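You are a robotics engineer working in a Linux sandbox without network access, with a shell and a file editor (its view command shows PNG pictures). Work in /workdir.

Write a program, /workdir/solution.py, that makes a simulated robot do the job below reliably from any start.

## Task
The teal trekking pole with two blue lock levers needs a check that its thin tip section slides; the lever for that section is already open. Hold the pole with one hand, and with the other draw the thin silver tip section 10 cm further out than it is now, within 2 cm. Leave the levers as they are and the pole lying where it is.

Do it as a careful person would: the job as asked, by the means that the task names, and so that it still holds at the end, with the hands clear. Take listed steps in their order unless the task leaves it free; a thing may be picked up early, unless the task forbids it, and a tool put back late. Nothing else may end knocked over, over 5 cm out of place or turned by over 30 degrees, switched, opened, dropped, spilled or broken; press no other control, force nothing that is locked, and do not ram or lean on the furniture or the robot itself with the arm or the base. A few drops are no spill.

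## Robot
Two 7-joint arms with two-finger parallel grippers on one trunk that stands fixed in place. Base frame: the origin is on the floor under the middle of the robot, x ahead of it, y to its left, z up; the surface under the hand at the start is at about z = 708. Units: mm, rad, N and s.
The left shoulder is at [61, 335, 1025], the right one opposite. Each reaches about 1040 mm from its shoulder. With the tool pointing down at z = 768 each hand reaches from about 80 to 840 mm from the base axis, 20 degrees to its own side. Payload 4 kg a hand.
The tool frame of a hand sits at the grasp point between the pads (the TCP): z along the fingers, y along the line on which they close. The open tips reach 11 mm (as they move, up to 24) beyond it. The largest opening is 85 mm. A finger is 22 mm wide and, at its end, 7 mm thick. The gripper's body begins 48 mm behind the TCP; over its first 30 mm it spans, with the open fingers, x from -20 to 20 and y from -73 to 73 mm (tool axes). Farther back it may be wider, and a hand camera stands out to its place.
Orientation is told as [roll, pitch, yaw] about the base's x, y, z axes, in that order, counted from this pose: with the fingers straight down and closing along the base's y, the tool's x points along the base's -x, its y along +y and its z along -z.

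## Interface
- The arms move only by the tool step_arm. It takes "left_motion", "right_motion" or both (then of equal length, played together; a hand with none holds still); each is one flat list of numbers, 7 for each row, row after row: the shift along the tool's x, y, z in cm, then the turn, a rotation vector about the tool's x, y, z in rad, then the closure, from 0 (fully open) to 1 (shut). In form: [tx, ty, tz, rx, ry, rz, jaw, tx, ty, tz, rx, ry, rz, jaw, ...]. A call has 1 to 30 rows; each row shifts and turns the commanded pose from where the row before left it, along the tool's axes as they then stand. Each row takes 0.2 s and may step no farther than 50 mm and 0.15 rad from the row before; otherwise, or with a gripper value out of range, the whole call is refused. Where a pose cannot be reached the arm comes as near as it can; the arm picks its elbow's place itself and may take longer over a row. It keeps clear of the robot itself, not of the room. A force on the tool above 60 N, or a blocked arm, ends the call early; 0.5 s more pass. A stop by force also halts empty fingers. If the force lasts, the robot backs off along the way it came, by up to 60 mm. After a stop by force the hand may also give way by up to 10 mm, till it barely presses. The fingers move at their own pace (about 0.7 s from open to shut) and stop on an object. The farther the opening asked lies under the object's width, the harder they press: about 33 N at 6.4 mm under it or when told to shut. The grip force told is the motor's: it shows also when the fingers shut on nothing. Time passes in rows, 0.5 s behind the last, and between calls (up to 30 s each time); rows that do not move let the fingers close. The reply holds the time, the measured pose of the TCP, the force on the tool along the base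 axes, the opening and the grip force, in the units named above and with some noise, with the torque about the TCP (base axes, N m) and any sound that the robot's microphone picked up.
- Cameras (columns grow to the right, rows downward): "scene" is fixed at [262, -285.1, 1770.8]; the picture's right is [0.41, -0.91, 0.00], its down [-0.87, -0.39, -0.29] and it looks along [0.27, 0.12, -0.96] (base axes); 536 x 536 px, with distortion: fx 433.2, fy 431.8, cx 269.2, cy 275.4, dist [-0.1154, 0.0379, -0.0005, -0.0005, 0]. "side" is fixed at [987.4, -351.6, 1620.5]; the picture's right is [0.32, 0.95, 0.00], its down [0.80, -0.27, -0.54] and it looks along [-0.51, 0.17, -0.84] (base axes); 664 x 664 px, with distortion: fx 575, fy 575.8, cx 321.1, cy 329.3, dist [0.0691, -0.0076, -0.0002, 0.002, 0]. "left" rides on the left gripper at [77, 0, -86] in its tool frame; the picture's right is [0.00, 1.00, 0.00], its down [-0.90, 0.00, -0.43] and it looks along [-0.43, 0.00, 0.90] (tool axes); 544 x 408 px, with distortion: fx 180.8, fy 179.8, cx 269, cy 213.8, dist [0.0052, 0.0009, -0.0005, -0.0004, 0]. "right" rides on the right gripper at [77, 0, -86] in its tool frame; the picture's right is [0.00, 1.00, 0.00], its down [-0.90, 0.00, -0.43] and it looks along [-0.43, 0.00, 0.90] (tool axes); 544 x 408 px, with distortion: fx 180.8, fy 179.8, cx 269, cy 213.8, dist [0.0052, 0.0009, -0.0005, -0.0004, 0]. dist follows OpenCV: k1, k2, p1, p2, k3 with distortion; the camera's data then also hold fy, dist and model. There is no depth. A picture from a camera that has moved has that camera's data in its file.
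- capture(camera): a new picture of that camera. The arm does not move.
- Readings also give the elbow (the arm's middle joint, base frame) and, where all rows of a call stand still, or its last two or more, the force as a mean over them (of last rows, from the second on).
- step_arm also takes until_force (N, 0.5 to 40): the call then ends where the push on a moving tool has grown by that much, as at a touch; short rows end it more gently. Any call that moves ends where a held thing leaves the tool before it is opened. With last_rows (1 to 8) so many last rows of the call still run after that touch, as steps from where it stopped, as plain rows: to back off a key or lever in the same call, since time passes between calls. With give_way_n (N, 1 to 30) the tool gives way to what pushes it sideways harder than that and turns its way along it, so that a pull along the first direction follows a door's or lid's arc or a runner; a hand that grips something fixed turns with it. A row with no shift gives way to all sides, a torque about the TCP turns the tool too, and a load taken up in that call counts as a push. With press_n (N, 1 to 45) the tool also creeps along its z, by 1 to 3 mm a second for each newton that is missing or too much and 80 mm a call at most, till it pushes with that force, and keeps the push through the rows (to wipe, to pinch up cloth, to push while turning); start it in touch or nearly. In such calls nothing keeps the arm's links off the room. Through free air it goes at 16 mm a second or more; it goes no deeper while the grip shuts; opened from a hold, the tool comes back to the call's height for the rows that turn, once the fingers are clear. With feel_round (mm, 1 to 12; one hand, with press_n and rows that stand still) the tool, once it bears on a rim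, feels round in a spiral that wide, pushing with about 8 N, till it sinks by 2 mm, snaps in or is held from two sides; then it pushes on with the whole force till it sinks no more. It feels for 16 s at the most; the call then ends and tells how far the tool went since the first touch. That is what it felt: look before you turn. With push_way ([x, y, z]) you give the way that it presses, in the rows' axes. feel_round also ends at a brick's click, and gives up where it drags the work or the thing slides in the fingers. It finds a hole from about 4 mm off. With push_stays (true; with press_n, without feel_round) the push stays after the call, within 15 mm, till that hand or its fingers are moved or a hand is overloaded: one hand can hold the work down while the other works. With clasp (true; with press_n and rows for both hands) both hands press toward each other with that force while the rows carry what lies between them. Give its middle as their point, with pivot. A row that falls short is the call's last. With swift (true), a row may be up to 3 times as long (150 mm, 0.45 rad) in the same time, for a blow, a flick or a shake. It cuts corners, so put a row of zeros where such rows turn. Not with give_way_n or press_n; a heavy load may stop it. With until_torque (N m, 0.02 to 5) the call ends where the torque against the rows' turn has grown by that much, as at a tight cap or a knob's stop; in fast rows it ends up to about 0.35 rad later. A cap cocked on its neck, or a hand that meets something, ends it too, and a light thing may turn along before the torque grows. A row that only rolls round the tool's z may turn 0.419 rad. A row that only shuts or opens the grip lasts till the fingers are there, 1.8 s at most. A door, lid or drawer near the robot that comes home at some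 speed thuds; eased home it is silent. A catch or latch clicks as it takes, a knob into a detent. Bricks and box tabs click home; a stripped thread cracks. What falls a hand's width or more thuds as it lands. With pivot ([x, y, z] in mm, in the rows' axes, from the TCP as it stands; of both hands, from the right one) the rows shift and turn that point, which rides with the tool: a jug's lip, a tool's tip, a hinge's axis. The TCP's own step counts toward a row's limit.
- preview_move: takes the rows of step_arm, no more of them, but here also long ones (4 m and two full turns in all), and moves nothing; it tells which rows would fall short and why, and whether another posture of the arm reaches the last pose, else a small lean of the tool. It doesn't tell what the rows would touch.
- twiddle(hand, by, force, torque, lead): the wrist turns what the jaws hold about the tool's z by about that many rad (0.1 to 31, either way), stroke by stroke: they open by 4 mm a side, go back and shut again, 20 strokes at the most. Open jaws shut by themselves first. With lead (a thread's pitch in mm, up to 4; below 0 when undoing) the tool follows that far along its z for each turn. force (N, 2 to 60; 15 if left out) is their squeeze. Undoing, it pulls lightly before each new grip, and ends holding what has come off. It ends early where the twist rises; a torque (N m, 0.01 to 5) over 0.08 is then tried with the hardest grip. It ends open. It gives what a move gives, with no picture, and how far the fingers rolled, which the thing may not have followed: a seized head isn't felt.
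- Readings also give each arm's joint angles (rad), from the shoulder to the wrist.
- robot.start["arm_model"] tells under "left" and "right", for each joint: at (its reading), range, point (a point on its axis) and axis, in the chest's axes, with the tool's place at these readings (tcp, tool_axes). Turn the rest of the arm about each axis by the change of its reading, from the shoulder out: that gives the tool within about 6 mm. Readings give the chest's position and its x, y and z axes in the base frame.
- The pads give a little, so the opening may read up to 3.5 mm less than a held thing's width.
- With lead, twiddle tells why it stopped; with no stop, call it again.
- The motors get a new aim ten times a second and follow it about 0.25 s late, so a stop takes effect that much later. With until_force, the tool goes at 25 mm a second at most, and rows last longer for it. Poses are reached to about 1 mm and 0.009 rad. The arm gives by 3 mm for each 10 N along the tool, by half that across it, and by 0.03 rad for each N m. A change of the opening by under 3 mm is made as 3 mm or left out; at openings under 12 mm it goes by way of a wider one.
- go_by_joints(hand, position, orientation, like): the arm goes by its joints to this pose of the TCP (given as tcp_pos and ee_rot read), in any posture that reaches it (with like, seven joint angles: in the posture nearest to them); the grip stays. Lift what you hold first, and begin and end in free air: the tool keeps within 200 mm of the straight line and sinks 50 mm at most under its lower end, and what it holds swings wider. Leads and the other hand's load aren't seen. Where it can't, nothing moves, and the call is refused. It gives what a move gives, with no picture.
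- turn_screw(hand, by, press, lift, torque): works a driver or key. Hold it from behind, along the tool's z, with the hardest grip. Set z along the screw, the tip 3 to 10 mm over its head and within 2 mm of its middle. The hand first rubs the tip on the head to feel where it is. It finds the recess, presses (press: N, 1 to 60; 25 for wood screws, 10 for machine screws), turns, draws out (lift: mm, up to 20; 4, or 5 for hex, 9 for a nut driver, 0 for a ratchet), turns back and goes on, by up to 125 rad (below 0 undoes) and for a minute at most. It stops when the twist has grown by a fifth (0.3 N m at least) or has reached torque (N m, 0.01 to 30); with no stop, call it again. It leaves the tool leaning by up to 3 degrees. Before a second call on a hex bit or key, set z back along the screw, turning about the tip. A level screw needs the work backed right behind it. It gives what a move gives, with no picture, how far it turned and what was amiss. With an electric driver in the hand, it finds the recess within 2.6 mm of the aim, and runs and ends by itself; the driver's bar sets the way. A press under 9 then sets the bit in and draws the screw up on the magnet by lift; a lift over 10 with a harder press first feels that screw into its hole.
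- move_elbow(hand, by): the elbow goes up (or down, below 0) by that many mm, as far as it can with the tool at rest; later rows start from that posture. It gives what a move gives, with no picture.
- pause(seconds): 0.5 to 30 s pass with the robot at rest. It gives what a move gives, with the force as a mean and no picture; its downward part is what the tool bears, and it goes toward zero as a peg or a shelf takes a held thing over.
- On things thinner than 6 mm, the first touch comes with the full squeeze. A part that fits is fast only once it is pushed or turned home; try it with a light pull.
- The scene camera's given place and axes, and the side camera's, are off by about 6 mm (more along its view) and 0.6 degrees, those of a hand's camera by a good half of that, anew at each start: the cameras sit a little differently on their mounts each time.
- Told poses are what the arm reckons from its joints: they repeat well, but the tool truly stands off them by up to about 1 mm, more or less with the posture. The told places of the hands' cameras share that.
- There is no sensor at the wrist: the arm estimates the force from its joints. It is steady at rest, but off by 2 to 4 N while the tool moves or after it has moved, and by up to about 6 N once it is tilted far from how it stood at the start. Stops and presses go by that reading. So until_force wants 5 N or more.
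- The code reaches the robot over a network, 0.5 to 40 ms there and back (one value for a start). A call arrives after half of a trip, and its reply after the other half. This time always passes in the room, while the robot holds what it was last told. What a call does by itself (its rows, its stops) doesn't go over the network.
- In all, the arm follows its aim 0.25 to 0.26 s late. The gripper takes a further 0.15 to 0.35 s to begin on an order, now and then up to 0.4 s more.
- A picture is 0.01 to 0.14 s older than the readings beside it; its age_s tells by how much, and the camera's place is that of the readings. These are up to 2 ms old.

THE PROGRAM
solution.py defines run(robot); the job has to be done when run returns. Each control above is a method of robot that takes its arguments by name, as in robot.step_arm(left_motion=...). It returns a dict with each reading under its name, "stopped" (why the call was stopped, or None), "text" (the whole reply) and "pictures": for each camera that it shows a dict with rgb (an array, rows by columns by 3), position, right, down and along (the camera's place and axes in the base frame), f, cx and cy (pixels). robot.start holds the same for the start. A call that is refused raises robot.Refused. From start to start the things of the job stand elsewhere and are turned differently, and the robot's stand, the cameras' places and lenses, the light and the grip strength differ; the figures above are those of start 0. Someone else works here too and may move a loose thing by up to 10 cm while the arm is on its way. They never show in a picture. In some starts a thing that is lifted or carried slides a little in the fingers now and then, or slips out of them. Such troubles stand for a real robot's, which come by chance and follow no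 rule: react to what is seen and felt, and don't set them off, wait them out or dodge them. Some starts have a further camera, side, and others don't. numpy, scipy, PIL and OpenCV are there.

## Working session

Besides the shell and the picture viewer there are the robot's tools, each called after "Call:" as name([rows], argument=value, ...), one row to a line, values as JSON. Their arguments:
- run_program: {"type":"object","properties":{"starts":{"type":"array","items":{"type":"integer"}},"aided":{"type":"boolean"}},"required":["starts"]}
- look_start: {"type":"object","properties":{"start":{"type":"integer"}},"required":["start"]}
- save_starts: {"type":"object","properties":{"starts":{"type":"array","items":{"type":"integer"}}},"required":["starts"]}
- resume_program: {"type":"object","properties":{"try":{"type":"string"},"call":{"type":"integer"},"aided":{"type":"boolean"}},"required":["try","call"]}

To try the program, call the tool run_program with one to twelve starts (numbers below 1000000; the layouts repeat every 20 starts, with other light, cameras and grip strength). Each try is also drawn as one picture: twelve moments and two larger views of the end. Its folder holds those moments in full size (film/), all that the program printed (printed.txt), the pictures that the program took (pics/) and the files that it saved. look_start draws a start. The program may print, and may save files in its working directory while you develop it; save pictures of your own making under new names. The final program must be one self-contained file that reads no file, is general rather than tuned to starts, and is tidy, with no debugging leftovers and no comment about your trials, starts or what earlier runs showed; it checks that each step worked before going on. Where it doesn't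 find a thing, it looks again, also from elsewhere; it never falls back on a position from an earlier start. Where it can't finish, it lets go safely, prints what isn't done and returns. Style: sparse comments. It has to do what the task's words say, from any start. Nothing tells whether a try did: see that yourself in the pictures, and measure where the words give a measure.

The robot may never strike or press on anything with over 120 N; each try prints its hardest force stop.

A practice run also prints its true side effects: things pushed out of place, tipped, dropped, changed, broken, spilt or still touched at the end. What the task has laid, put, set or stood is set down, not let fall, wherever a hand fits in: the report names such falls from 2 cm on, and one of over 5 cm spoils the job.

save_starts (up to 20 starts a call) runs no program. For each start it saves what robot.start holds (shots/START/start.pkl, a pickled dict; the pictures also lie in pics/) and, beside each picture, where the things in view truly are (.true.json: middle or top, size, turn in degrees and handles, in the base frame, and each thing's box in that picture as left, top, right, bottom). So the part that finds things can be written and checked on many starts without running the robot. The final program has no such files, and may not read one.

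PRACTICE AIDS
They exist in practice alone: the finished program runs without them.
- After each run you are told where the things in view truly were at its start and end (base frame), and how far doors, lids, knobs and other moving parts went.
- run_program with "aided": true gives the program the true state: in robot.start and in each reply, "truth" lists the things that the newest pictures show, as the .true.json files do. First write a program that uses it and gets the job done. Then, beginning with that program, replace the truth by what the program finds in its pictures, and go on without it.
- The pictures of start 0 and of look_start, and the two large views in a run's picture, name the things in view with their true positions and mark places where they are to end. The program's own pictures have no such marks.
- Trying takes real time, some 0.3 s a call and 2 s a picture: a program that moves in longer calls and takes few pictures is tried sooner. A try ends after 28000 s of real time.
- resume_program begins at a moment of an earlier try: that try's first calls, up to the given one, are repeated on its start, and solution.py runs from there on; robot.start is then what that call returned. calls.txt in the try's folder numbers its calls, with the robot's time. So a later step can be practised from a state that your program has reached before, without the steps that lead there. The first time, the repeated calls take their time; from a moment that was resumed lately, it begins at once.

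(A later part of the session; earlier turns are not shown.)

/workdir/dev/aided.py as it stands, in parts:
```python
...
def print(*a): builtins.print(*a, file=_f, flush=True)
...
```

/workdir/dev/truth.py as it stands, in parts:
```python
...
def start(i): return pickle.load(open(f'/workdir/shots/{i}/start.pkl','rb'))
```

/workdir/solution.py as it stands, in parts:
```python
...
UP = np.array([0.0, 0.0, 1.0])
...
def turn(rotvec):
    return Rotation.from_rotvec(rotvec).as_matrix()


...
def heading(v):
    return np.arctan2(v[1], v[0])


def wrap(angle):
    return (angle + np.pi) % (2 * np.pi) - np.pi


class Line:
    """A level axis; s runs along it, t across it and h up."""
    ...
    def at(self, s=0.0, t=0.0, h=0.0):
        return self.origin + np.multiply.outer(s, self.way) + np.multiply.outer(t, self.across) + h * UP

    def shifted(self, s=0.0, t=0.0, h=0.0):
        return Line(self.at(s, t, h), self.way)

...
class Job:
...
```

Call:
run_program(starts=[50,51,52,53,54,55,56,57,58,59])

```text
start 50: the program ran to its end; ended at 42 s after 30 calls; force stops 0; side effects: none; picture: runs/007_start50/film.png
truly, at the start (base frame, mm): number twelve trekking pole middle [691.0, -265.0, 729.0], turned 94.0 degrees; pole twelve lower section middle [672.0, -38.0, 721.0], slid to 100.0 (shut 0.0, open 330.0); pole twelve middle section middle [681.0, -163.0, 722.0], slid to 0.0 (shut 0.0, open 340.0); pole twelve worn upper lever handle middle [679.0, -25.0, 735.0], turned to -0.0 degrees (shut 0.0, open 110.0); pole twelve upper thumb nut middle [687.0, -25.0, 711.0], turned 94.0 degrees; pole twelve worn lower lever handle middle [688.0, 16.0, 741.0], turned to 110.0 degrees (shut 0.0, open 110.0); pole twelve lower thumb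 nut middle [685.0, 16.0, 711.0], turned 94.0 degrees; tool drawer middle [662.0, 212.0, 593.0], slid to 0.0 (shut 0.0, open 300.0); spares drawer middle [662.0, -325.0, 593.0], slid to 0.0 (shut 0.0, open 300.0); wrist strap middle [702.0, -482.0, 724.0]
truly, at the end (base frame, mm): number twelve trekking pole middle [690.0, -265.0, 729.0], turned 93.0 degrees; pole twelve lower section middle [667.0, 61.0, 721.0], slid to 199.6 (shut 0.0, open 330.0); pole twelve worn lower lever handle middle [690.0, 16.0, 741.0], turned to 110.0 degrees (shut 0.0, open 110.0); pole twelve middle section middle [680.0, -163.0, 722.0], slid to 0.0 (shut 0.0, open 340.0); pole twelve lower thumb nut middle [686.0, 16.0, 711.0], turned 93.0 degrees; pole twelve worn upper lever handle middle [680.0, -25.0, 735.0], turned to -0.0 degrees (shut 0.0, open 110.0); pole twelve upper thumb nut middle [689.0, -25.0, 711.0], turned 93.0 degrees; wrist strap middle [887.0, -204.0, 715.0]; wrist strap middle [893.0, 21.0, 715.0]; wrist strap middle [926.0, -136.0, 716.0]; tool drawer middle [662.0, 212.0, 593.0], slid to 0.0 (shut 0.0, open 300.0); wrist strap middle [914.0, -62.0, 716.0]; wrist strap middle [924.0, -295.0, 716.0]; spares drawer middle [662.0, -325.0, 593.0], slid to 0.0 (shut 0.0, open 300.0); wrist strap middle [699.0, -483.0, 724.0]; wrist strap middle [985.0, -249.0, 731.0]
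truly, parts that move: pole twelve lower section slides from 0 (shut) to 330 (open) mm: 100 at the start, 100 to 199.6 on the way, 199.6 at the end; pole twelve middle section slides from 0 (shut) to 340 (open) mm: 0 at the start, 0 to 0 on the way, 0 at the end; pole twelve worn upper lever handle turns from 0 (shut) to 110 (open) degrees: -0 at the start, -0 to -0 on the way, -0 at the end; pole twelve worn lower lever handle turns from 0 (shut) to 110 (open) degrees: 110 at the start, 110 to 110 on the way, 110 at the end; tool drawer slides from 0 (shut) to 300 (open) mm: 0 at the start, 0 to 0 on the way, 0 at the end; spares drawer slides from 0 (shut) to 300 (open) mm: 0 at the start, 0 to 0 on the way, 0 at the end
Tip section drawn by 100 mm by the hands' travel, 99 mm by the pictures
Done: the tip section slides and is drawn out, and the hands are clear.

start 51: the program ran to its end; ended at 41 s after 29 calls; force stops 0; side effects: none; picture: runs/007_start51/film.png
truly, at the start (base frame, mm): number twelve trekking pole middle [699.0, 225.0, 729.0], turned -124.0 degrees; pole twelve lower section middle [573.0, 36.0, 721.0], slid to 100.0 (shut 0.0, open 330.0); pole twelve worn upper lever handle middle [559.0, 30.0, 735.0], turned to -0.0 degrees (shut 0.0, open 110.0); pole twelve middle section middle [643.0, 139.0, 722.0], slid to 0.0 (shut 0.0, open 340.0); pole twelve worn lower lever handle middle [525.0, 3.0, 741.0], turned to 110.0 degrees (shut 0.0, open 110.0); spares drawer middle [663.0, 151.0, 593.0], slid to 0.0 (shut 0.0, open 300.0); wrist strap middle [825.0, 402.0, 724.0]; wrist strap middle [869.0, -14.0, 716.0]
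truly, at the end (base frame, mm): number twelve trekking pole middle [697.0, 226.0, 729.0], turned -125.0 degrees; pole twelve lower section middle [512.0, -45.0, 721.0], slid to 200.2 (shut 0.0, open 330.0); pole twelve worn lower lever handle middle [522.0, 5.0, 741.0], turned to 110.0 degrees (shut 0.0, open 110.0); pole twelve middle section middle [641.0, 140.0, 722.0], slid to 0.0 (shut 0.0, open 340.0); pole twelve worn upper lever handle middle [556.0, 32.0, 735.0], turned to -0.0 degrees (shut 0.0, open 110.0); spares drawer middle [663.0, 151.0, 593.0], slid to 0.0 (shut 0.0, open 300.0); wrist strap middle [907.0, 77.0, 715.0]; wrist strap middle [869.0, -14.0, 716.0]; wrist strap middle [824.0, 403.0, 724.0]; wrist strap middle [868.0, -67.0, 726.0]; wrist strap middle [983.0, 98.0, 716.0]; wrist strap middle [944.0, -24.0, 731.0]; wrist strap middle [1026.0, 159.0, 716.0]; wrist strap middle [1054.0, 84.0, 730.0]; wrist strap middle [1070.0, 232.0, 715.0]
truly, parts that move: pole twelve lower section slides from 0 (shut) to 330 (open) mm: 100 at the start, 100 to 200.2 on the way, 200.2 at the end; pole twelve worn upper lever handle turns from 0 (shut) to 110 (open) degrees: -0 at the start, -0 to -0 on the way, -0 at the end; pole twelve middle section slides from 0 (shut) to 340 (open) mm: 0 at the start, 0 to 0 on the way, 0 at the end; pole twelve worn lower lever handle turns from 0 (shut) to 110 (open) degrees: 110 at the start, 110 to 110 on the way, 110 at the end; spares drawer slides from 0 (shut) to 300 (open) mm: 0 at the start, 0 to 0 on the way, 0 at the end
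Tip section drawn by 100 mm by the hands' travel, 101 mm by the pictures
Done: the tip section slides and is drawn out, and the hands are clear.

start 52: the program ran to its end; ended at 41 s after 30 calls; force stops 0; side effects: none; picture: runs/007_start52/film.png
truly, at the start (base frame, mm): number twelve trekking pole middle [705.0, -125.0, 729.0], turned 102.0 degrees; pole twelve lower section middle [654.0, 97.0, 721.0], slid to 100.0 (shut 0.0, open 330.0); pole twelve worn lower lever handle middle [663.0, 154.0, 741.0], turned to 110.0 degrees (shut 0.0, open 110.0); pole twelve worn upper lever handle middle [660.0, 111.0, 735.0], turned to -0.0 degrees (shut 0.0, open 110.0)
truly, at the end (base frame, mm): number twelve trekking pole middle [707.0, -124.0, 729.0], turned 102.0 degrees; pole twelve lower section middle [633.0, 195.0, 721.0], slid to 200.5 (shut 0.0, open 330.0); pole twelve worn lower lever handle middle [663.0, 154.0, 741.0], turned to 110.0 degrees (shut 0.0, open 110.0); pole twelve middle section middle [682.0, -25.0, 722.0], slid to 0.0 (shut 0.0, open 340.0); pole twelve worn upper lever handle middle [660.0, 111.0, 735.0], turned to -0.0 degrees (shut 0.0, open 110.0); wrist strap middle [943.0, 21.0, 715.0]; wrist strap middle [964.0, -62.0, 716.0]; wrist strap middle [750.0, -338.0, 724.0]; wrist strap middle [937.0, -204.0, 715.0]; wrist strap middle [976.0, -136.0, 716.0]; wrist strap middle [1031.0, -18.0, 730.0]; wrist strap middle [1036.0, -95.0, 730.0]; wrist strap middle [974.0, -295.0, 716.0]; wrist strap middle [1035.0, -249.0, 731.0]; wrist strap middle [1011.0, -334.0, 726.0]
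truly, parts that move: pole twelve lower section slides from 0 (shut) to 330 (open) mm: 100 at the start, 100 to 200.5 on the way, 200.5 at the end; pole twelve worn lower lever handle turns from 0 (shut) to 110 (open) degrees: 110 at the start, 110 to 110 on the way, 110 at the end; pole twelve worn upper lever handle turns from 0 (shut) to 110 (open) degrees: -0 at the start, -0 to -0 on the way, -0 at the end; pole twelve middle section slides from 0 (shut) to 340 (open) mm: 0 at the start, 0 to 0 on the way, 0 at the end; tool drawer slides from 0 (shut) to 300 (open) mm: 0 at the start, 0 to 0 on the way, 0 at the end; spares drawer slides from 0 (shut) to 300 (open) mm: 0 at the start, 0 to 0 on the way, 0 at the end
Tip section drawn by 100 mm by the hands' travel, 100 mm by the pictures
Done: the tip section slides and is drawn out, and the hands are clear.

start 53: the program ran to its end; ended at 42 s after 30 calls; force stops 0; side effects: none; picture: runs/007_start53/film.png
truly, at the start (base frame, mm): number twelve trekking pole middle [585.0, 227.0, 729.0], turned -76.0 degrees; pole twelve lower section middle [641.0, 7.0, 721.0], slid to 100.0 (shut 0.0, open 330.0); pole twelve middle section middle [612.0, 128.0, 722.0], slid to 0.0 (shut 0.0, open 340.0); pole twelve worn upper lever handle middle [636.0, -7.0, 735.0], turned to -0.0 degrees (shut 0.0, open 110.0); pole twelve worn lower lever handle middle [634.0, -50.0, 741.0], turned to 110.0 degrees (shut 0.0, open 110.0); wrist strap middle [537.0, 439.0, 724.0]; spares drawer middle [612.0, 225.0, 593.0], slid to 0.0 (shut 0.0, open 300.0); wrist strap middle [837.0, 345.0, 715.0]; wrist strap middle [874.0, 255.0, 716.0]
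truly, at the end (base frame, mm): number twelve trekking pole middle [584.0, 227.0, 729.0], turned -76.0 degrees; pole twelve lower section middle [666.0, -90.0, 721.0], slid to 200.4 (shut 0.0, open 330.0); pole twelve middle section middle [611.0, 128.0, 722.0], slid to 0.0 (shut 0.0, open 340.0); pole twelve worn lower lever handle middle [634.0, -50.0, 741.0], turned to 110.0 degrees (shut 0.0, open 110.0); pole twelve worn upper lever handle middle [636.0, -7.0, 735.0], turned to -0.0 degrees (shut 0.0, open 110.0); spares drawer middle [612.0, 225.0, 593.0], slid to 0.0 (shut 0.0, open 300.0); wrist strap middle [874.0, 255.0, 716.0]; wrist strap middle [535.0, 439.0, 724.0]; wrist strap middle [837.0, 345.0, 715.0]; wrist strap middle [911.0, 216.0, 726.0]; wrist strap middle [935.0, 301.0, 731.0]; wrist strap middle [876.0, 414.0, 716.0]
truly, parts that move: pole twelve lower section slides from 0 (shut) to 330 (open) mm: 100 at the start, 100 to 200.4 on the way, 200.4 at the end; pole twelve middle section slides from 0 (shut) to 340 (open) mm: 0 at the start, 0 to 0 on the way, 0 at the end; pole twelve worn upper lever handle turns from 0 (shut) to 110 (open) degrees: -0 at the start, -0 to -0 on the way, -0 at the end; pole twelve worn lower lever handle turns from 0 (shut) to 110 (open) degrees: 110 at the start, 110 to 110 on the way, 110 at the end; spares drawer slides from 0 (shut) to 300 (open) mm: 0 at the start, 0 to 0 on the way, 0 at the end
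Tip section drawn by 100 mm by the hands' travel, 100 mm by the pictures
Done: the tip section slides and is drawn out, and the hands are clear.

start 54: the program ran to its end; ended at 41 s after 30 calls; force stops 0; side effects: none; picture: runs/007_start54/film.png
truly, at the start (base frame, mm): number twelve trekking pole middle [551.0, 16.0, 729.0], turned -94.0 degrees; pole twelve lower section middle [540.0, -212.0, 721.0], slid to 100.0 (shut 0.0, open 330.0); wrist strap middle [567.0, 232.0, 724.0]; pole twelve worn lower lever handle middle [516.0, -264.0, 741.0], turned to 110.0 degrees (shut 0.0, open 110.0); pole twelve worn upper lever handle middle [531.0, -224.0, 735.0], turned to -0.0 degrees (shut 0.0, open 110.0)
truly, at the end (base frame, mm): number twelve trekking pole middle [553.0, 16.0, 729.0], turned -94.0 degrees; pole twelve lower section middle [534.0, -312.0, 721.0], slid to 200.4 (shut 0.0, open 330.0); pole twelve middle section middle [549.0, -87.0, 722.0], slid to 0.0 (shut 0.0, open 340.0); pole twelve worn lower lever handle middle [517.0, -264.0, 741.0], turned to 110.0 degrees (shut 0.0, open 110.0); pole twelve worn upper lever handle middle [532.0, -224.0, 735.0], turned to -0.0 degrees (shut 0.0, open 110.0); spares drawer middle [612.0, -325.0, 593.0], slid to 0.0 (shut 0.0, open 300.0); wrist strap middle [570.0, 232.0, 724.0]; wrist strap middle [843.0, 21.0, 715.0]; wrist strap middle [864.0, -62.0, 716.0]; wrist strap middle [837.0, -205.0, 715.0]; wrist strap middle [876.0, -136.0, 716.0]; wrist strap middle [874.0, -295.0, 716.0]; tool drawer middle [612.0, 212.0, 593.0], slid to 0.0 (shut 0.0, open 300.0); wrist strap middle [911.0, -334.0, 726.0]; wrist strap middle [931.0, -18.0, 730.0]; wrist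 strap middle [936.0, -95.0, 730.0]
truly, parts that move: pole twelve lower section slides from 0 (shut) to 330 (open) mm: 100 at the start, 100 to 200.4 on the way, 200.4 at the end; pole twelve worn lower lever handle turns from 0 (shut) to 110 (open) degrees: 110 at the start, 110 to 110 on the way, 110 at the end; pole twelve worn upper lever handle turns from 0 (shut) to 110 (open) degrees: -0 at the start, -0 to -0 on the way, -0 at the end; pole twelve middle section slides from 0 (shut) to 340 (open) mm: 0 at the start, 0 to 0 on the way, 0 at the end; spares drawer slides from 0 (shut) to 300 (open) mm: 0 at the start, 0 to 0 on the way, 0 at the end; tool drawer slides from 0 (shut) to 300 (open) mm: 0 at the start, 0 to 0 on the way, 0 at the end
Tip section drawn by 100 mm by the hands' travel, 100 mm by the pictures
Done: the tip section slides and is drawn out, and the hands are clear.

start 55: the program ran to its end; ended at 42 s after 30 calls; force stops 0; side effects: none; picture: runs/007_start55/film.png
truly, at the start (base frame, mm): number twelve trekking pole middle [636.0, -154.0, 729.0], turned 78.0 degrees; pole twelve lower section middle [680.0, 69.0, 721.0], slid to 100.0 (shut 0.0, open 330.0); pole twelve middle section middle [655.0, -53.0, 722.0], slid to 0.0 (shut 0.0, open 340.0); pole twelve worn upper lever handle middle [691.0, 79.0, 735.0], turned to -0.0 degrees (shut 0.0, open 110.0); wrist strap middle [588.0, -366.0, 724.0]; pole twelve worn lower lever handle middle [712.0, 117.0, 741.0], turned to 110.0 degrees (shut 0.0, open 110.0); pole twelve upper thumb nut middle [699.0, 77.0, 711.0], turned 78.0 degrees; pole twelve lower thumb nut middle [708.0, 117.0, 711.0], turned 78.0 degrees; tool drawer middle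 [662.0, 262.0, 593.0], slid to 0.0 (shut 0.0, open 300.0); spares drawer middle [662.0, -275.0, 593.0], slid to 0.0 (shut 0.0, open 300.0); wrist strap middle [887.0, -155.0, 715.0]
truly, at the end (base frame, mm): number twelve trekking pole middle [636.0, -154.0, 729.0], turned 77.0 degrees; pole twelve lower section middle [704.0, 167.0, 721.0], slid to 200.6 (shut 0.0, open 330.0); pole twelve middle section middle [656.0, -54.0, 722.0], slid to 0.0 (shut 0.0, open 340.0); pole twelve worn lower lever handle middle [714.0, 116.0, 741.0], turned to 110.0 degrees (shut 0.0, open 110.0); pole twelve lower thumb nut middle [710.0, 117.0, 711.0], turned 77.0 degrees; pole twelve worn upper lever handle middle [693.0, 79.0, 735.0], turned to -0.0 degrees (shut 0.0, open 110.0); pole twelve upper thumb nut middle [701.0, 77.0, 711.0], turned 77.0 degrees; wrist strap middle [893.0, 71.0, 715.0]; tool drawer middle [662.0, 262.0, 593.0], slid to 0.0 (shut 0.0, open 300.0); wrist strap middle [887.0, -155.0, 715.0]; wrist strap middle [914.0, -12.0, 716.0]; wrist strap middle [926.0, -86.0, 716.0]; wrist strap middle [586.0, -366.0, 724.0]; spares drawer middle [662.0, -275.0, 593.0], slid to 0.0 (shut 0.0, open 300.0); wrist strap middle [981.0, 32.0, 730.0]; wrist strap middle [924.0, -245.0, 716.0]
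truly, parts that move: pole twelve lower section slides from 0 (shut) to 330 (open) mm: 100 at the start, 100 to 200.6 on the way, 200.6 at the end; pole twelve middle section slides from 0 (shut) to 340 (open) mm: 0 at the start, 0 to 0 on the way, 0 at the end; pole twelve worn upper lever handle turns from 0 (shut) to 110 (open) degrees: -0 at the start, -0 to -0 on the way, -0 at the end; pole twelve worn lower lever handle turns from 0 (shut) to 110 (open) degrees: 110 at the start, 110 to 110 on the way, 110 at the end; tool drawer slides from 0 (shut) to 300 (open) mm: 0 at the start, 0 to 0 on the way, 0 at the end; spares drawer slides from 0 (shut) to 300 (open) mm: 0 at the start, 0 to 0 on the way, 0 at the end
Tip section drawn by 100 mm by the hands' travel, 101 mm by the pictures
Done: the tip section slides and is drawn out, and the hands are clear.

start 56: the program ran to its end; ended at 36 s after 29 calls; force stops 0; side effects: none; picture: runs/007_start56/film.png
truly, at the start (base frame, mm): number twelve trekking pole middle [618.0, -426.0, 729.0], turned 103.0 degrees; pole twelve lower section middle [562.0, -205.0, 721.0], slid to 100.0 (shut 0.0, open 330.0); pole twelve middle section middle [592.0, -326.0, 722.0], slid to 0.0 (shut 0.0, open 340.0); pole twelve worn upper lever handle middle [568.0, -191.0, 735.0], turned to -0.0 degrees (shut 0.0, open 110.0); pole twelve worn lower lever handle middle [570.0, -148.0, 741.0], turned to 110.0 degrees (shut 0.0, open 110.0); wrist strap middle [665.0, -638.0, 724.0]; spares drawer middle [612.0, -325.0, 593.0], slid to 0.0 (shut 0.0, open 300.0); wrist strap middle [874.0, -295.0, 716.0]; wrist strap middle [837.0, -205.0, 715.0]
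truly, at the end (base frame, mm): number twelve trekking pole middle [620.0, -425.0, 729.0], turned 103.0 degrees; pole twelve lower section middle [541.0, -107.0, 721.0], slid to 199.8 (shut 0.0, open 330.0); pole twelve middle section middle [593.0, -326.0, 722.0], slid to 0.0 (shut 0.0, open 340.0); pole twelve worn lower lever handle middle [571.0, -148.0, 741.0], turned to 110.0 degrees (shut 0.0, open 110.0); pole twelve worn upper lever handle middle [569.0, -190.0, 735.0], turned to -0.0 degrees (shut 0.0, open 110.0); spares drawer middle [612.0, -325.0, 593.0], slid to 0.0 (shut 0.0, open 300.0); wrist strap middle [837.0, -205.0, 715.0]; wrist strap middle [874.0, -295.0, 716.0]; wrist strap middle [668.0, -637.0, 724.0]; wrist strap middle [911.0, -334.0, 726.0]; wrist strap middle [843.0, 21.0, 715.0]; wrist strap middle [864.0, -62.0, 716.0]; wrist strap middle [876.0, -136.0, 716.0]; wrist strap middle [934.0, -249.0, 731.0]; tool drawer middle [612.0, 212.0, 593.0], slid to 0.0 (shut 0.0, open 300.0); wrist strap middle [931.0, -18.0, 730.0]
truly, parts that move: pole twelve lower section slides from 0 (shut) to 330 (open) mm: 100 at the start, 100 to 199.8 on the way, 199.8 at the end; pole twelve middle section slides from 0 (shut) to 340 (open) mm: 0 at the start, 0 to 0 on the way, 0 at the end; pole twelve worn upper lever handle turns from 0 (shut) to 110 (open) degrees: -0 at the start, -0 to -0 on the way, -0 at the end; pole twelve worn lower lever handle turns from 0 (shut) to 110 (open) degrees: 110 at the start, 110 to 110 on the way, 110 at the end; spares drawer slides from 0 (shut) to 300 (open) mm: 0 at the start, 0 to 0 on the way, 0 at the end; tool drawer slides from 0 (shut) to 300 (open) mm: 0 at the start, 0 to 0 on the way, 0 at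 the end
Tip section drawn by 100 mm by the hands' travel, 100 mm by the pictures
Done: the tip section slides and is drawn out, and the hands are clear.

start 57: the program ran to its end; ended at 41 s after 30 calls; force stops 0; side effects: none; picture: runs/007_start57/film.png
truly, at the start (base frame, mm): number twelve trekking pole middle [552.0, -349.0, 729.0], turned 94.0 degrees; pole twelve lower section middle [531.0, -123.0, 721.0], slid to 100.0 (shut 0.0, open 330.0); pole twelve middle section middle [541.0, -247.0, 722.0], slid to 0.0 (shut 0.0, open 340.0); pole twelve worn upper lever handle middle [538.0, -109.0, 735.0], turned to -0.0 degrees (shut 0.0, open 110.0); pole twelve worn lower lever handle middle [547.0, -68.0, 741.0], turned to 110.0 degrees (shut 0.0, open 110.0); tool drawer middle [612.0, 162.0, 593.0], slid to 0.0 (shut 0.0, open 300.0); wrist strap middle [566.0, -566.0, 724.0]; spares drawer middle [612.0, -375.0, 593.0], slid to 0.0 (shut 0.0, open 300.0); wrist strap middle [837.0, -254.0, 715.0]; wrist strap middle [843.0, -29.0, 715.0]
truly, at the end (base frame, mm): number twelve trekking pole middle [554.0, -349.0, 729.0], turned 95.0 degrees; pole twelve lower section middle [524.0, -23.0, 721.0], slid to 199.6 (shut 0.0, open 330.0); pole twelve worn lower lever handle middle [548.0, -67.0, 741.0], turned to 110.0 degrees (shut 0.0, open 110.0); pole twelve middle section middle [543.0, -247.0, 722.0], slid to 0.0 (shut 0.0, open 340.0); pole twelve worn upper lever handle middle [539.0, -109.0, 735.0], turned to -0.0 degrees (shut 0.0, open 110.0); spares drawer middle [612.0, -375.0, 593.0], slid to 0.0 (shut 0.0, open 300.0); wrist strap middle [569.0, -566.0, 724.0]; wrist strap middle [837.0, -254.0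, 715.0]; tool drawer middle [612.0, 162.0, 593.0], slid to 0.0 (shut 0.0, open 300.0); wrist strap middle [843.0, -29.0, 715.0]; wrist strap middle [874.0, -345.0, 716.0]; wrist strap middle [876.0, -186.0, 716.0]; wrist strap middle [864.0, -112.0, 716.0]; wrist strap middle [911.0, -384.0, 726.0]; wrist strap middle [935.0, -299.0, 731.0]; wrist strap middle [936.0, -145.0, 730.0]
truly, parts that move: pole twelve lower section slides from 0 (shut) to 330 (open) mm: 100 at the start, 100 to 199.6 on the way, 199.6 at the end; pole twelve middle section slides from 0 (shut) to 340 (open) mm: 0 at the start, 0 to 0 on the way, 0 at the end; pole twelve worn upper lever handle turns from 0 (shut) to 110 (open) degrees: -0 at the start, -0 to -0 on the way, -0 at the end; pole twelve worn lower lever handle turns from 0 (shut) to 110 (open) degrees: 110 at the start, 110 to 110 on the way, 110 at the end; tool drawer slides from 0 (shut) to 300 (open) mm: 0 at the start, 0 to 0 on the way, 0 at the end; spares drawer slides from 0 (shut) to 300 (open) mm: 0 at the start, 0 to 0 on the way, 0 at the end
Tip section drawn by 100 mm by the hands' travel, 100 mm by the pictures
Done: the tip section slides and is drawn out, and the hands are clear.

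start 58: the program ran to its end; ended at 37 s after 29 calls; force stops 0; side effects: none; picture: runs/007_start58/film.png
truly, at the start (base frame, mm): number twelve trekking pole middle [318.0, -665.0, 729.0], turned 60.0 degrees; pole twelve lower section middle [431.0, -467.0, 721.0], slid to 100.0 (shut 0.0, open 330.0); pole twelve middle section middle [368.0, -575.0, 722.0], slid to 0.0 (shut 0.0, open 340.0); pole twelve worn upper lever handle middle [444.0, -460.0, 735.0], turned to -0.0 degrees (shut 0.0, open 110.0); pole twelve worn lower lever handle middle [475.0, -431.0, 741.0], turned to 110.0 degrees (shut 0.0, open 110.0); wrist strap middle [518.0, -807.0, 715.0]; wrist strap middle [638.0, -725.0, 716.0]; wrist strap middle [594.0, -786.0, 716.0]; wrist strap middle [681.0, -652.0, 715.0]; wrist strap middle [205.0, -851.0, 724.0]; spares drawer middle [274.0, -733.0, 593.0], slid to 0.0 (shut 0.0, open 300.0); wrist strap middle [480.0, -898.0, 716.0]; wrist strap middle [665.0, -800.0, 730.0]; wrist strap middle [717.0, -742.0, 730.0]; wrist strap middle [556.0, -908.0, 731.0]
truly, at the end (base frame, mm): number twelve trekking pole middle [319.0, -665.0, 729.0], turned 60.0 degrees; pole twelve lower section middle [480.0, -380.0, 721.0], slid to 200.4 (shut 0.0, open 330.0); pole twelve middle section middle [367.0, -575.0, 722.0], slid to 0.0 (shut 0.0, open 340.0); pole twelve worn lower lever handle middle [474.0, -431.0, 741.0], turned to 110.0 degrees (shut 0.0, open 110.0); pole twelve worn upper lever handle middle [443.0, -460.0, 735.0], turned to -0.0 degrees (shut 0.0, open 110.0); wrist strap middle [518.0, -807.0, 715.0]; spares drawer middle [274.0, -733.0, 593.0], slid to 0.0 (shut 0.0, open 300.0); tool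 drawer middle [654.0, -353.0, 593.0], slid to 0.0 (shut 0.0, open 300.0); wrist strap middle [207.0, -851.0, 724.0]; wrist strap middle [594.0, -786.0, 716.0]; wrist strap middle [638.0, -725.0, 716.0]; wrist strap middle [480.0, -898.0, 716.0]; wrist strap middle [681.0, -652.0, 715.0]; wrist strap middle [556.0, -908.0, 731.0]; wrist strap middle [665.0, -800.0, 730.0]; wrist strap middle [479.0, -951.0, 726.0]
truly, parts that move: pole twelve lower section slides from 0 (shut) to 330 (open) mm: 100 at the start, 100 to 200.4 on the way, 200.4 at the end; pole twelve middle section slides from 0 (shut) to 340 (open) mm: 0 at the start, 0 to 0 on the way, 0 at the end; pole twelve worn upper lever handle turns from 0 (shut) to 110 (open) degrees: -0 at the start, -0 to -0 on the way, -0 at the end; pole twelve worn lower lever handle turns from 0 (shut) to 110 (open) degrees: 110 at the start, 110 to 110 on the way, 110 at the end; spares drawer slides from 0 (shut) to 300 (open) mm: 0 at the start, 0 to 0 on the way, 0 at the end; tool drawer slides from 0 (shut) to 300 (open) mm: 0 at the start, 0 to 0 on the way, 0 at the end
Tip section drawn by 100 mm by the hands' travel, 101 mm by the pictures
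Done: the tip section slides and is drawn out, and the hands are clear.

start 59: the program ran to its end; ended at 42 s after 29 calls; force stops 0; side effects: none; picture: runs/007_start59/film.png
truly, at the start (base frame, mm): number twelve trekking pole middle [546.0, -182.0, 729.0], turned 83.0 degrees; pole twelve lower section middle [571.0, 44.0, 721.0], slid to 100.0 (shut 0.0, open 330.0); pole twelve middle section middle [556.0, -79.0, 722.0], slid to 0.0 (shut 0.0, open 340.0); pole twelve worn upper lever handle middle [581.0, 56.0, 735.0], turned to -0.0 degrees (shut 0.0, open 110.0); pole twelve worn lower lever handle middle [598.0, 95.0, 741.0], turned to 110.0 degrees (shut 0.0, open 110.0); wrist strap middle [517.0, -397.0, 724.0]; wrist strap middle [837.0, -155.0, 715.0]; spares drawer middle [612.0, -275.0, 593.0], slid to 0.0 (shut 0.0, open 300.0); wrist strap middle [864.0, -12.0, 716.0]; wrist strap middle [876.0, -86.0, 716.0]; tool drawer middle [612.0, 262.0, 593.0], slid to 0.0 (shut 0.0, open 300.0); wrist strap middle [843.0, 71.0, 715.0]; wrist strap middle [874.0, -245.0, 716.0]
truly, at the end (base frame, mm): number twelve trekking pole middle [546.0, -182.0, 729.0], turned 82.0 degrees; pole twelve lower section middle [587.0, 142.0, 721.0], slid to 198.3 (shut 0.0, open 330.0); pole twelve worn lower lever handle middle [601.0, 94.0, 741.0], turned to 110.0 degrees (shut 0.0, open 110.0); pole twelve middle section middle [557.0, -80.0, 722.0], slid to 0.0 (shut 0.0, open 340.0); pole twelve worn upper lever handle middle [583.0, 55.0, 735.0], turned to -0.0 degrees (shut 0.0, open 110.0); tool drawer middle [612.0, 262.0, 593.0], slid to 0.0 (shut 0.0, open 300.0); wrist strap middle [843.0, 71.0, 715.0]; wrist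 strap middle [837.0, -155.0, 715.0]; wrist strap middle [513.0, -397.0, 724.0]; spares drawer middle [612.0, -275.0, 593.0], slid to 0.0 (shut 0.0, open 300.0); wrist strap middle [876.0, -86.0, 716.0]; wrist strap middle [864.0, -12.0, 716.0]; wrist strap middle [874.0, -245.0, 716.0]; wrist strap middle [931.0, 32.0, 730.0]; wrist strap middle [936.0, -45.0, 730.0]; wrist strap middle [934.0, -199.0, 731.0]
truly, parts that move: pole twelve lower section slides from 0 (shut) to 330 (open) mm: 100 at the start, 100 to 198.3 on the way, 198.3 at the end; pole twelve middle section slides from 0 (shut) to 340 (open) mm: 0 at the start, 0 to 0 on the way, 0 at the end; pole twelve worn upper lever handle turns from 0 (shut) to 110 (open) degrees: -0 at the start, -0 to -0 on the way, -0 at the end; pole twelve worn lower lever handle turns from 0 (shut) to 110 (open) degrees: 110 at the start, 110 to 110 on the way, 110 at the end; spares drawer slides from 0 (shut) to 300 (open) mm: 0 at the start, 0 to 0 on the way, 0 at the end; tool drawer slides from 0 (shut) to 300 (open) mm: 0 at the start, 0 to 0 on the way, 0 at the end
Tip section drawn by 98 mm by the hands' travel, 98 mm by the pictures
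Done: the tip section slides and is drawn out, and the hands are clear.
```

View /workdir/runs/007_start58/film.png

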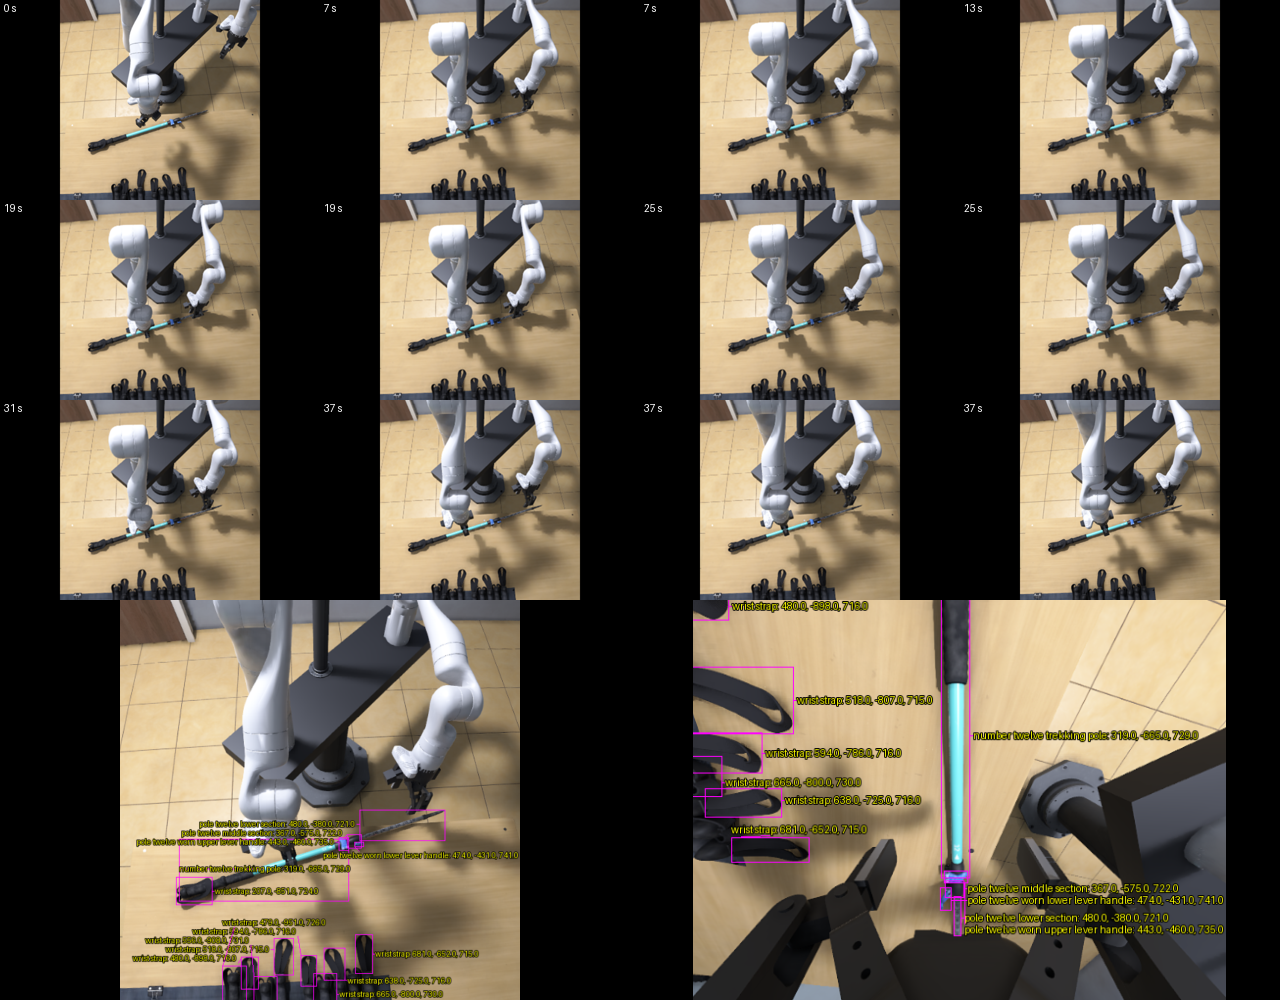

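```bash
cd /workdir; cat runs/007_start58/calls.txt | cut -c1-170; ls runs/007_start5*/pics | head -60; for s in 50 51 52 53 54 55 56 57 58 59; do echo $s $(ls runs/007_start$s/pics | grep -c side); done
```

```text
1 2.8 s step_arm
2 2.8 s capture
3 2.9 s capture
4 4.0 s step_arm
5 6.8 s step_arm
6 9.7 s step_arm
7 10.5 s step_arm
8 10.5 s capture
9 10.5 s capture
10 11.3 s step_arm
11 13.1 s step_arm
12 13.2 s capture
13 14.7 s step_arm
14 16.0 s step_arm
15 18.9 s step_arm
16 20.3 s step_arm
17 25.0 s step_arm
18 25.8 s step_arm
19 27.1 s step_arm
20 28.4 s step_arm
21 30.0 s step_arm
22 30.0 s capture
23 31.4 s step_arm
24 31.4 s capture
25 32.3 s step_arm
26 33.7 s step_arm
27 35.6 s step_arm
28 36.9 s step_arm
29 36.9 s capture
runs/007_start50/pics:
000_left.json
000_left.png
000_right.json
000_right.png
000_scene.json
000_scene.png
000_side.json
000_side.png
004_right.json
004_right.png
005_left.json
005_left.png
011_right.json
011_right.png
012_left.json
012_left.png
016_left.json
016_left.png
028_left.json
028_left.png
031_left.json
031_left.png
037_right.json
037_right.png

runs/007_start51/pics:
000_left.json
000_left.png
000_right.json
000_right.png
000_scene.json
000_scene.png
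000_side.json
000_side.png
003_left.json
003_left.png
004_right.json
004_right.png
010_left.json
010_left.png
011_right.json
011_right.png
014_right.json
014_right.png
026_right.json
026_right.png
029_right.json
029_right.png
035_left.json
035_left.png

runs/007_start52/pics:
000_left.json
000_left.png
000_right.json
000_right.png
000_scene.json
000_scene.png
000_side.json
50 2
51 2
52 2
53 2
54 2
55 2
56 2
57 2
58 2
59 2
```

```bash
cd /workdir; cat > dev/faults.py <<'EOF'


# ---- temporary fault injection ----
_plain_run = run


def run(robot):
    global find_pole, DRAW
    key = tuple(np.round(robot.start["left_tcp_pos"]))
    rng = np.random.default_rng(int(robot.start["pictures"]["scene"]["rgb"].sum()))
    mode = MODES[rng.integers(len(MODES))]
    robot.start["pictures"].pop("side", None)
    state = {"n": 0}
    real_find = find_pole

    def skew(pole, d, turn_by):
        a = rng.uniform(0, 2 * np.pi)
        mid = pole.at(-150) + d * np.array([np.cos(a), np.sin(a), 0])
        way = turn(rng.uniform(-turn_by, turn_by) * UP) @ pole.way
        print("skew by", np.round([(mid - pole.at(-150)) @ pole.way, (mid - pole.at(-150)) @ pole.across]), round(np.degrees(wrap(heading(way) - heading(pole.way)))))
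        return Line(mid, way).shifted(150)

    if mode == "moved":
        def find_pole(pics, z):
            state["n"] += 1
            pole = real_find(pics, z)
            return skew(pole, 100, 0.3) if state["n"] == 1 else pole
    elif mode == "search":
        skip = rng.integers(2, 5)
        def find_pole(pics, z):
            state["n"] += 1
            return None if state["n"] <= skip else real_find(pics, z)
    elif mode == "late":
        real_hover = Job.hover
        def hover(self):
            ok = real_hover(self)
            if ok and state["n"] == 0:
                state["n"] = 1
                self.pole = skew(self.pole, rng.uniform(20, 90), 0.15)
            return ok
        Job.hover = hover
    elif mode == "slip":
        real_stroke = Job.stroke
        def stroke(self):
            global DRAW
            state["n"] += 1
            if state["n"] > 1:
                return real_stroke(self)
            DRAW = float(rng.choice([5, 40, 70, 88, 130]))
            print("true stroke", DRAW)
            real_stroke(self)
            DRAW = 100.0
            return 100.0
        Job.stroke = stroke
    print("MODE", mode)
    _plain_run(robot)
EOF
mk(){ cp dev/good.py solution.py; echo "MODES = $1" >> solution.py; cat dev/faults.py >> solution.py; }; mk '["moved","search"]'; python -c "import ast;ast.parse(open('solution.py').read())"
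```

```text
(no output)
```

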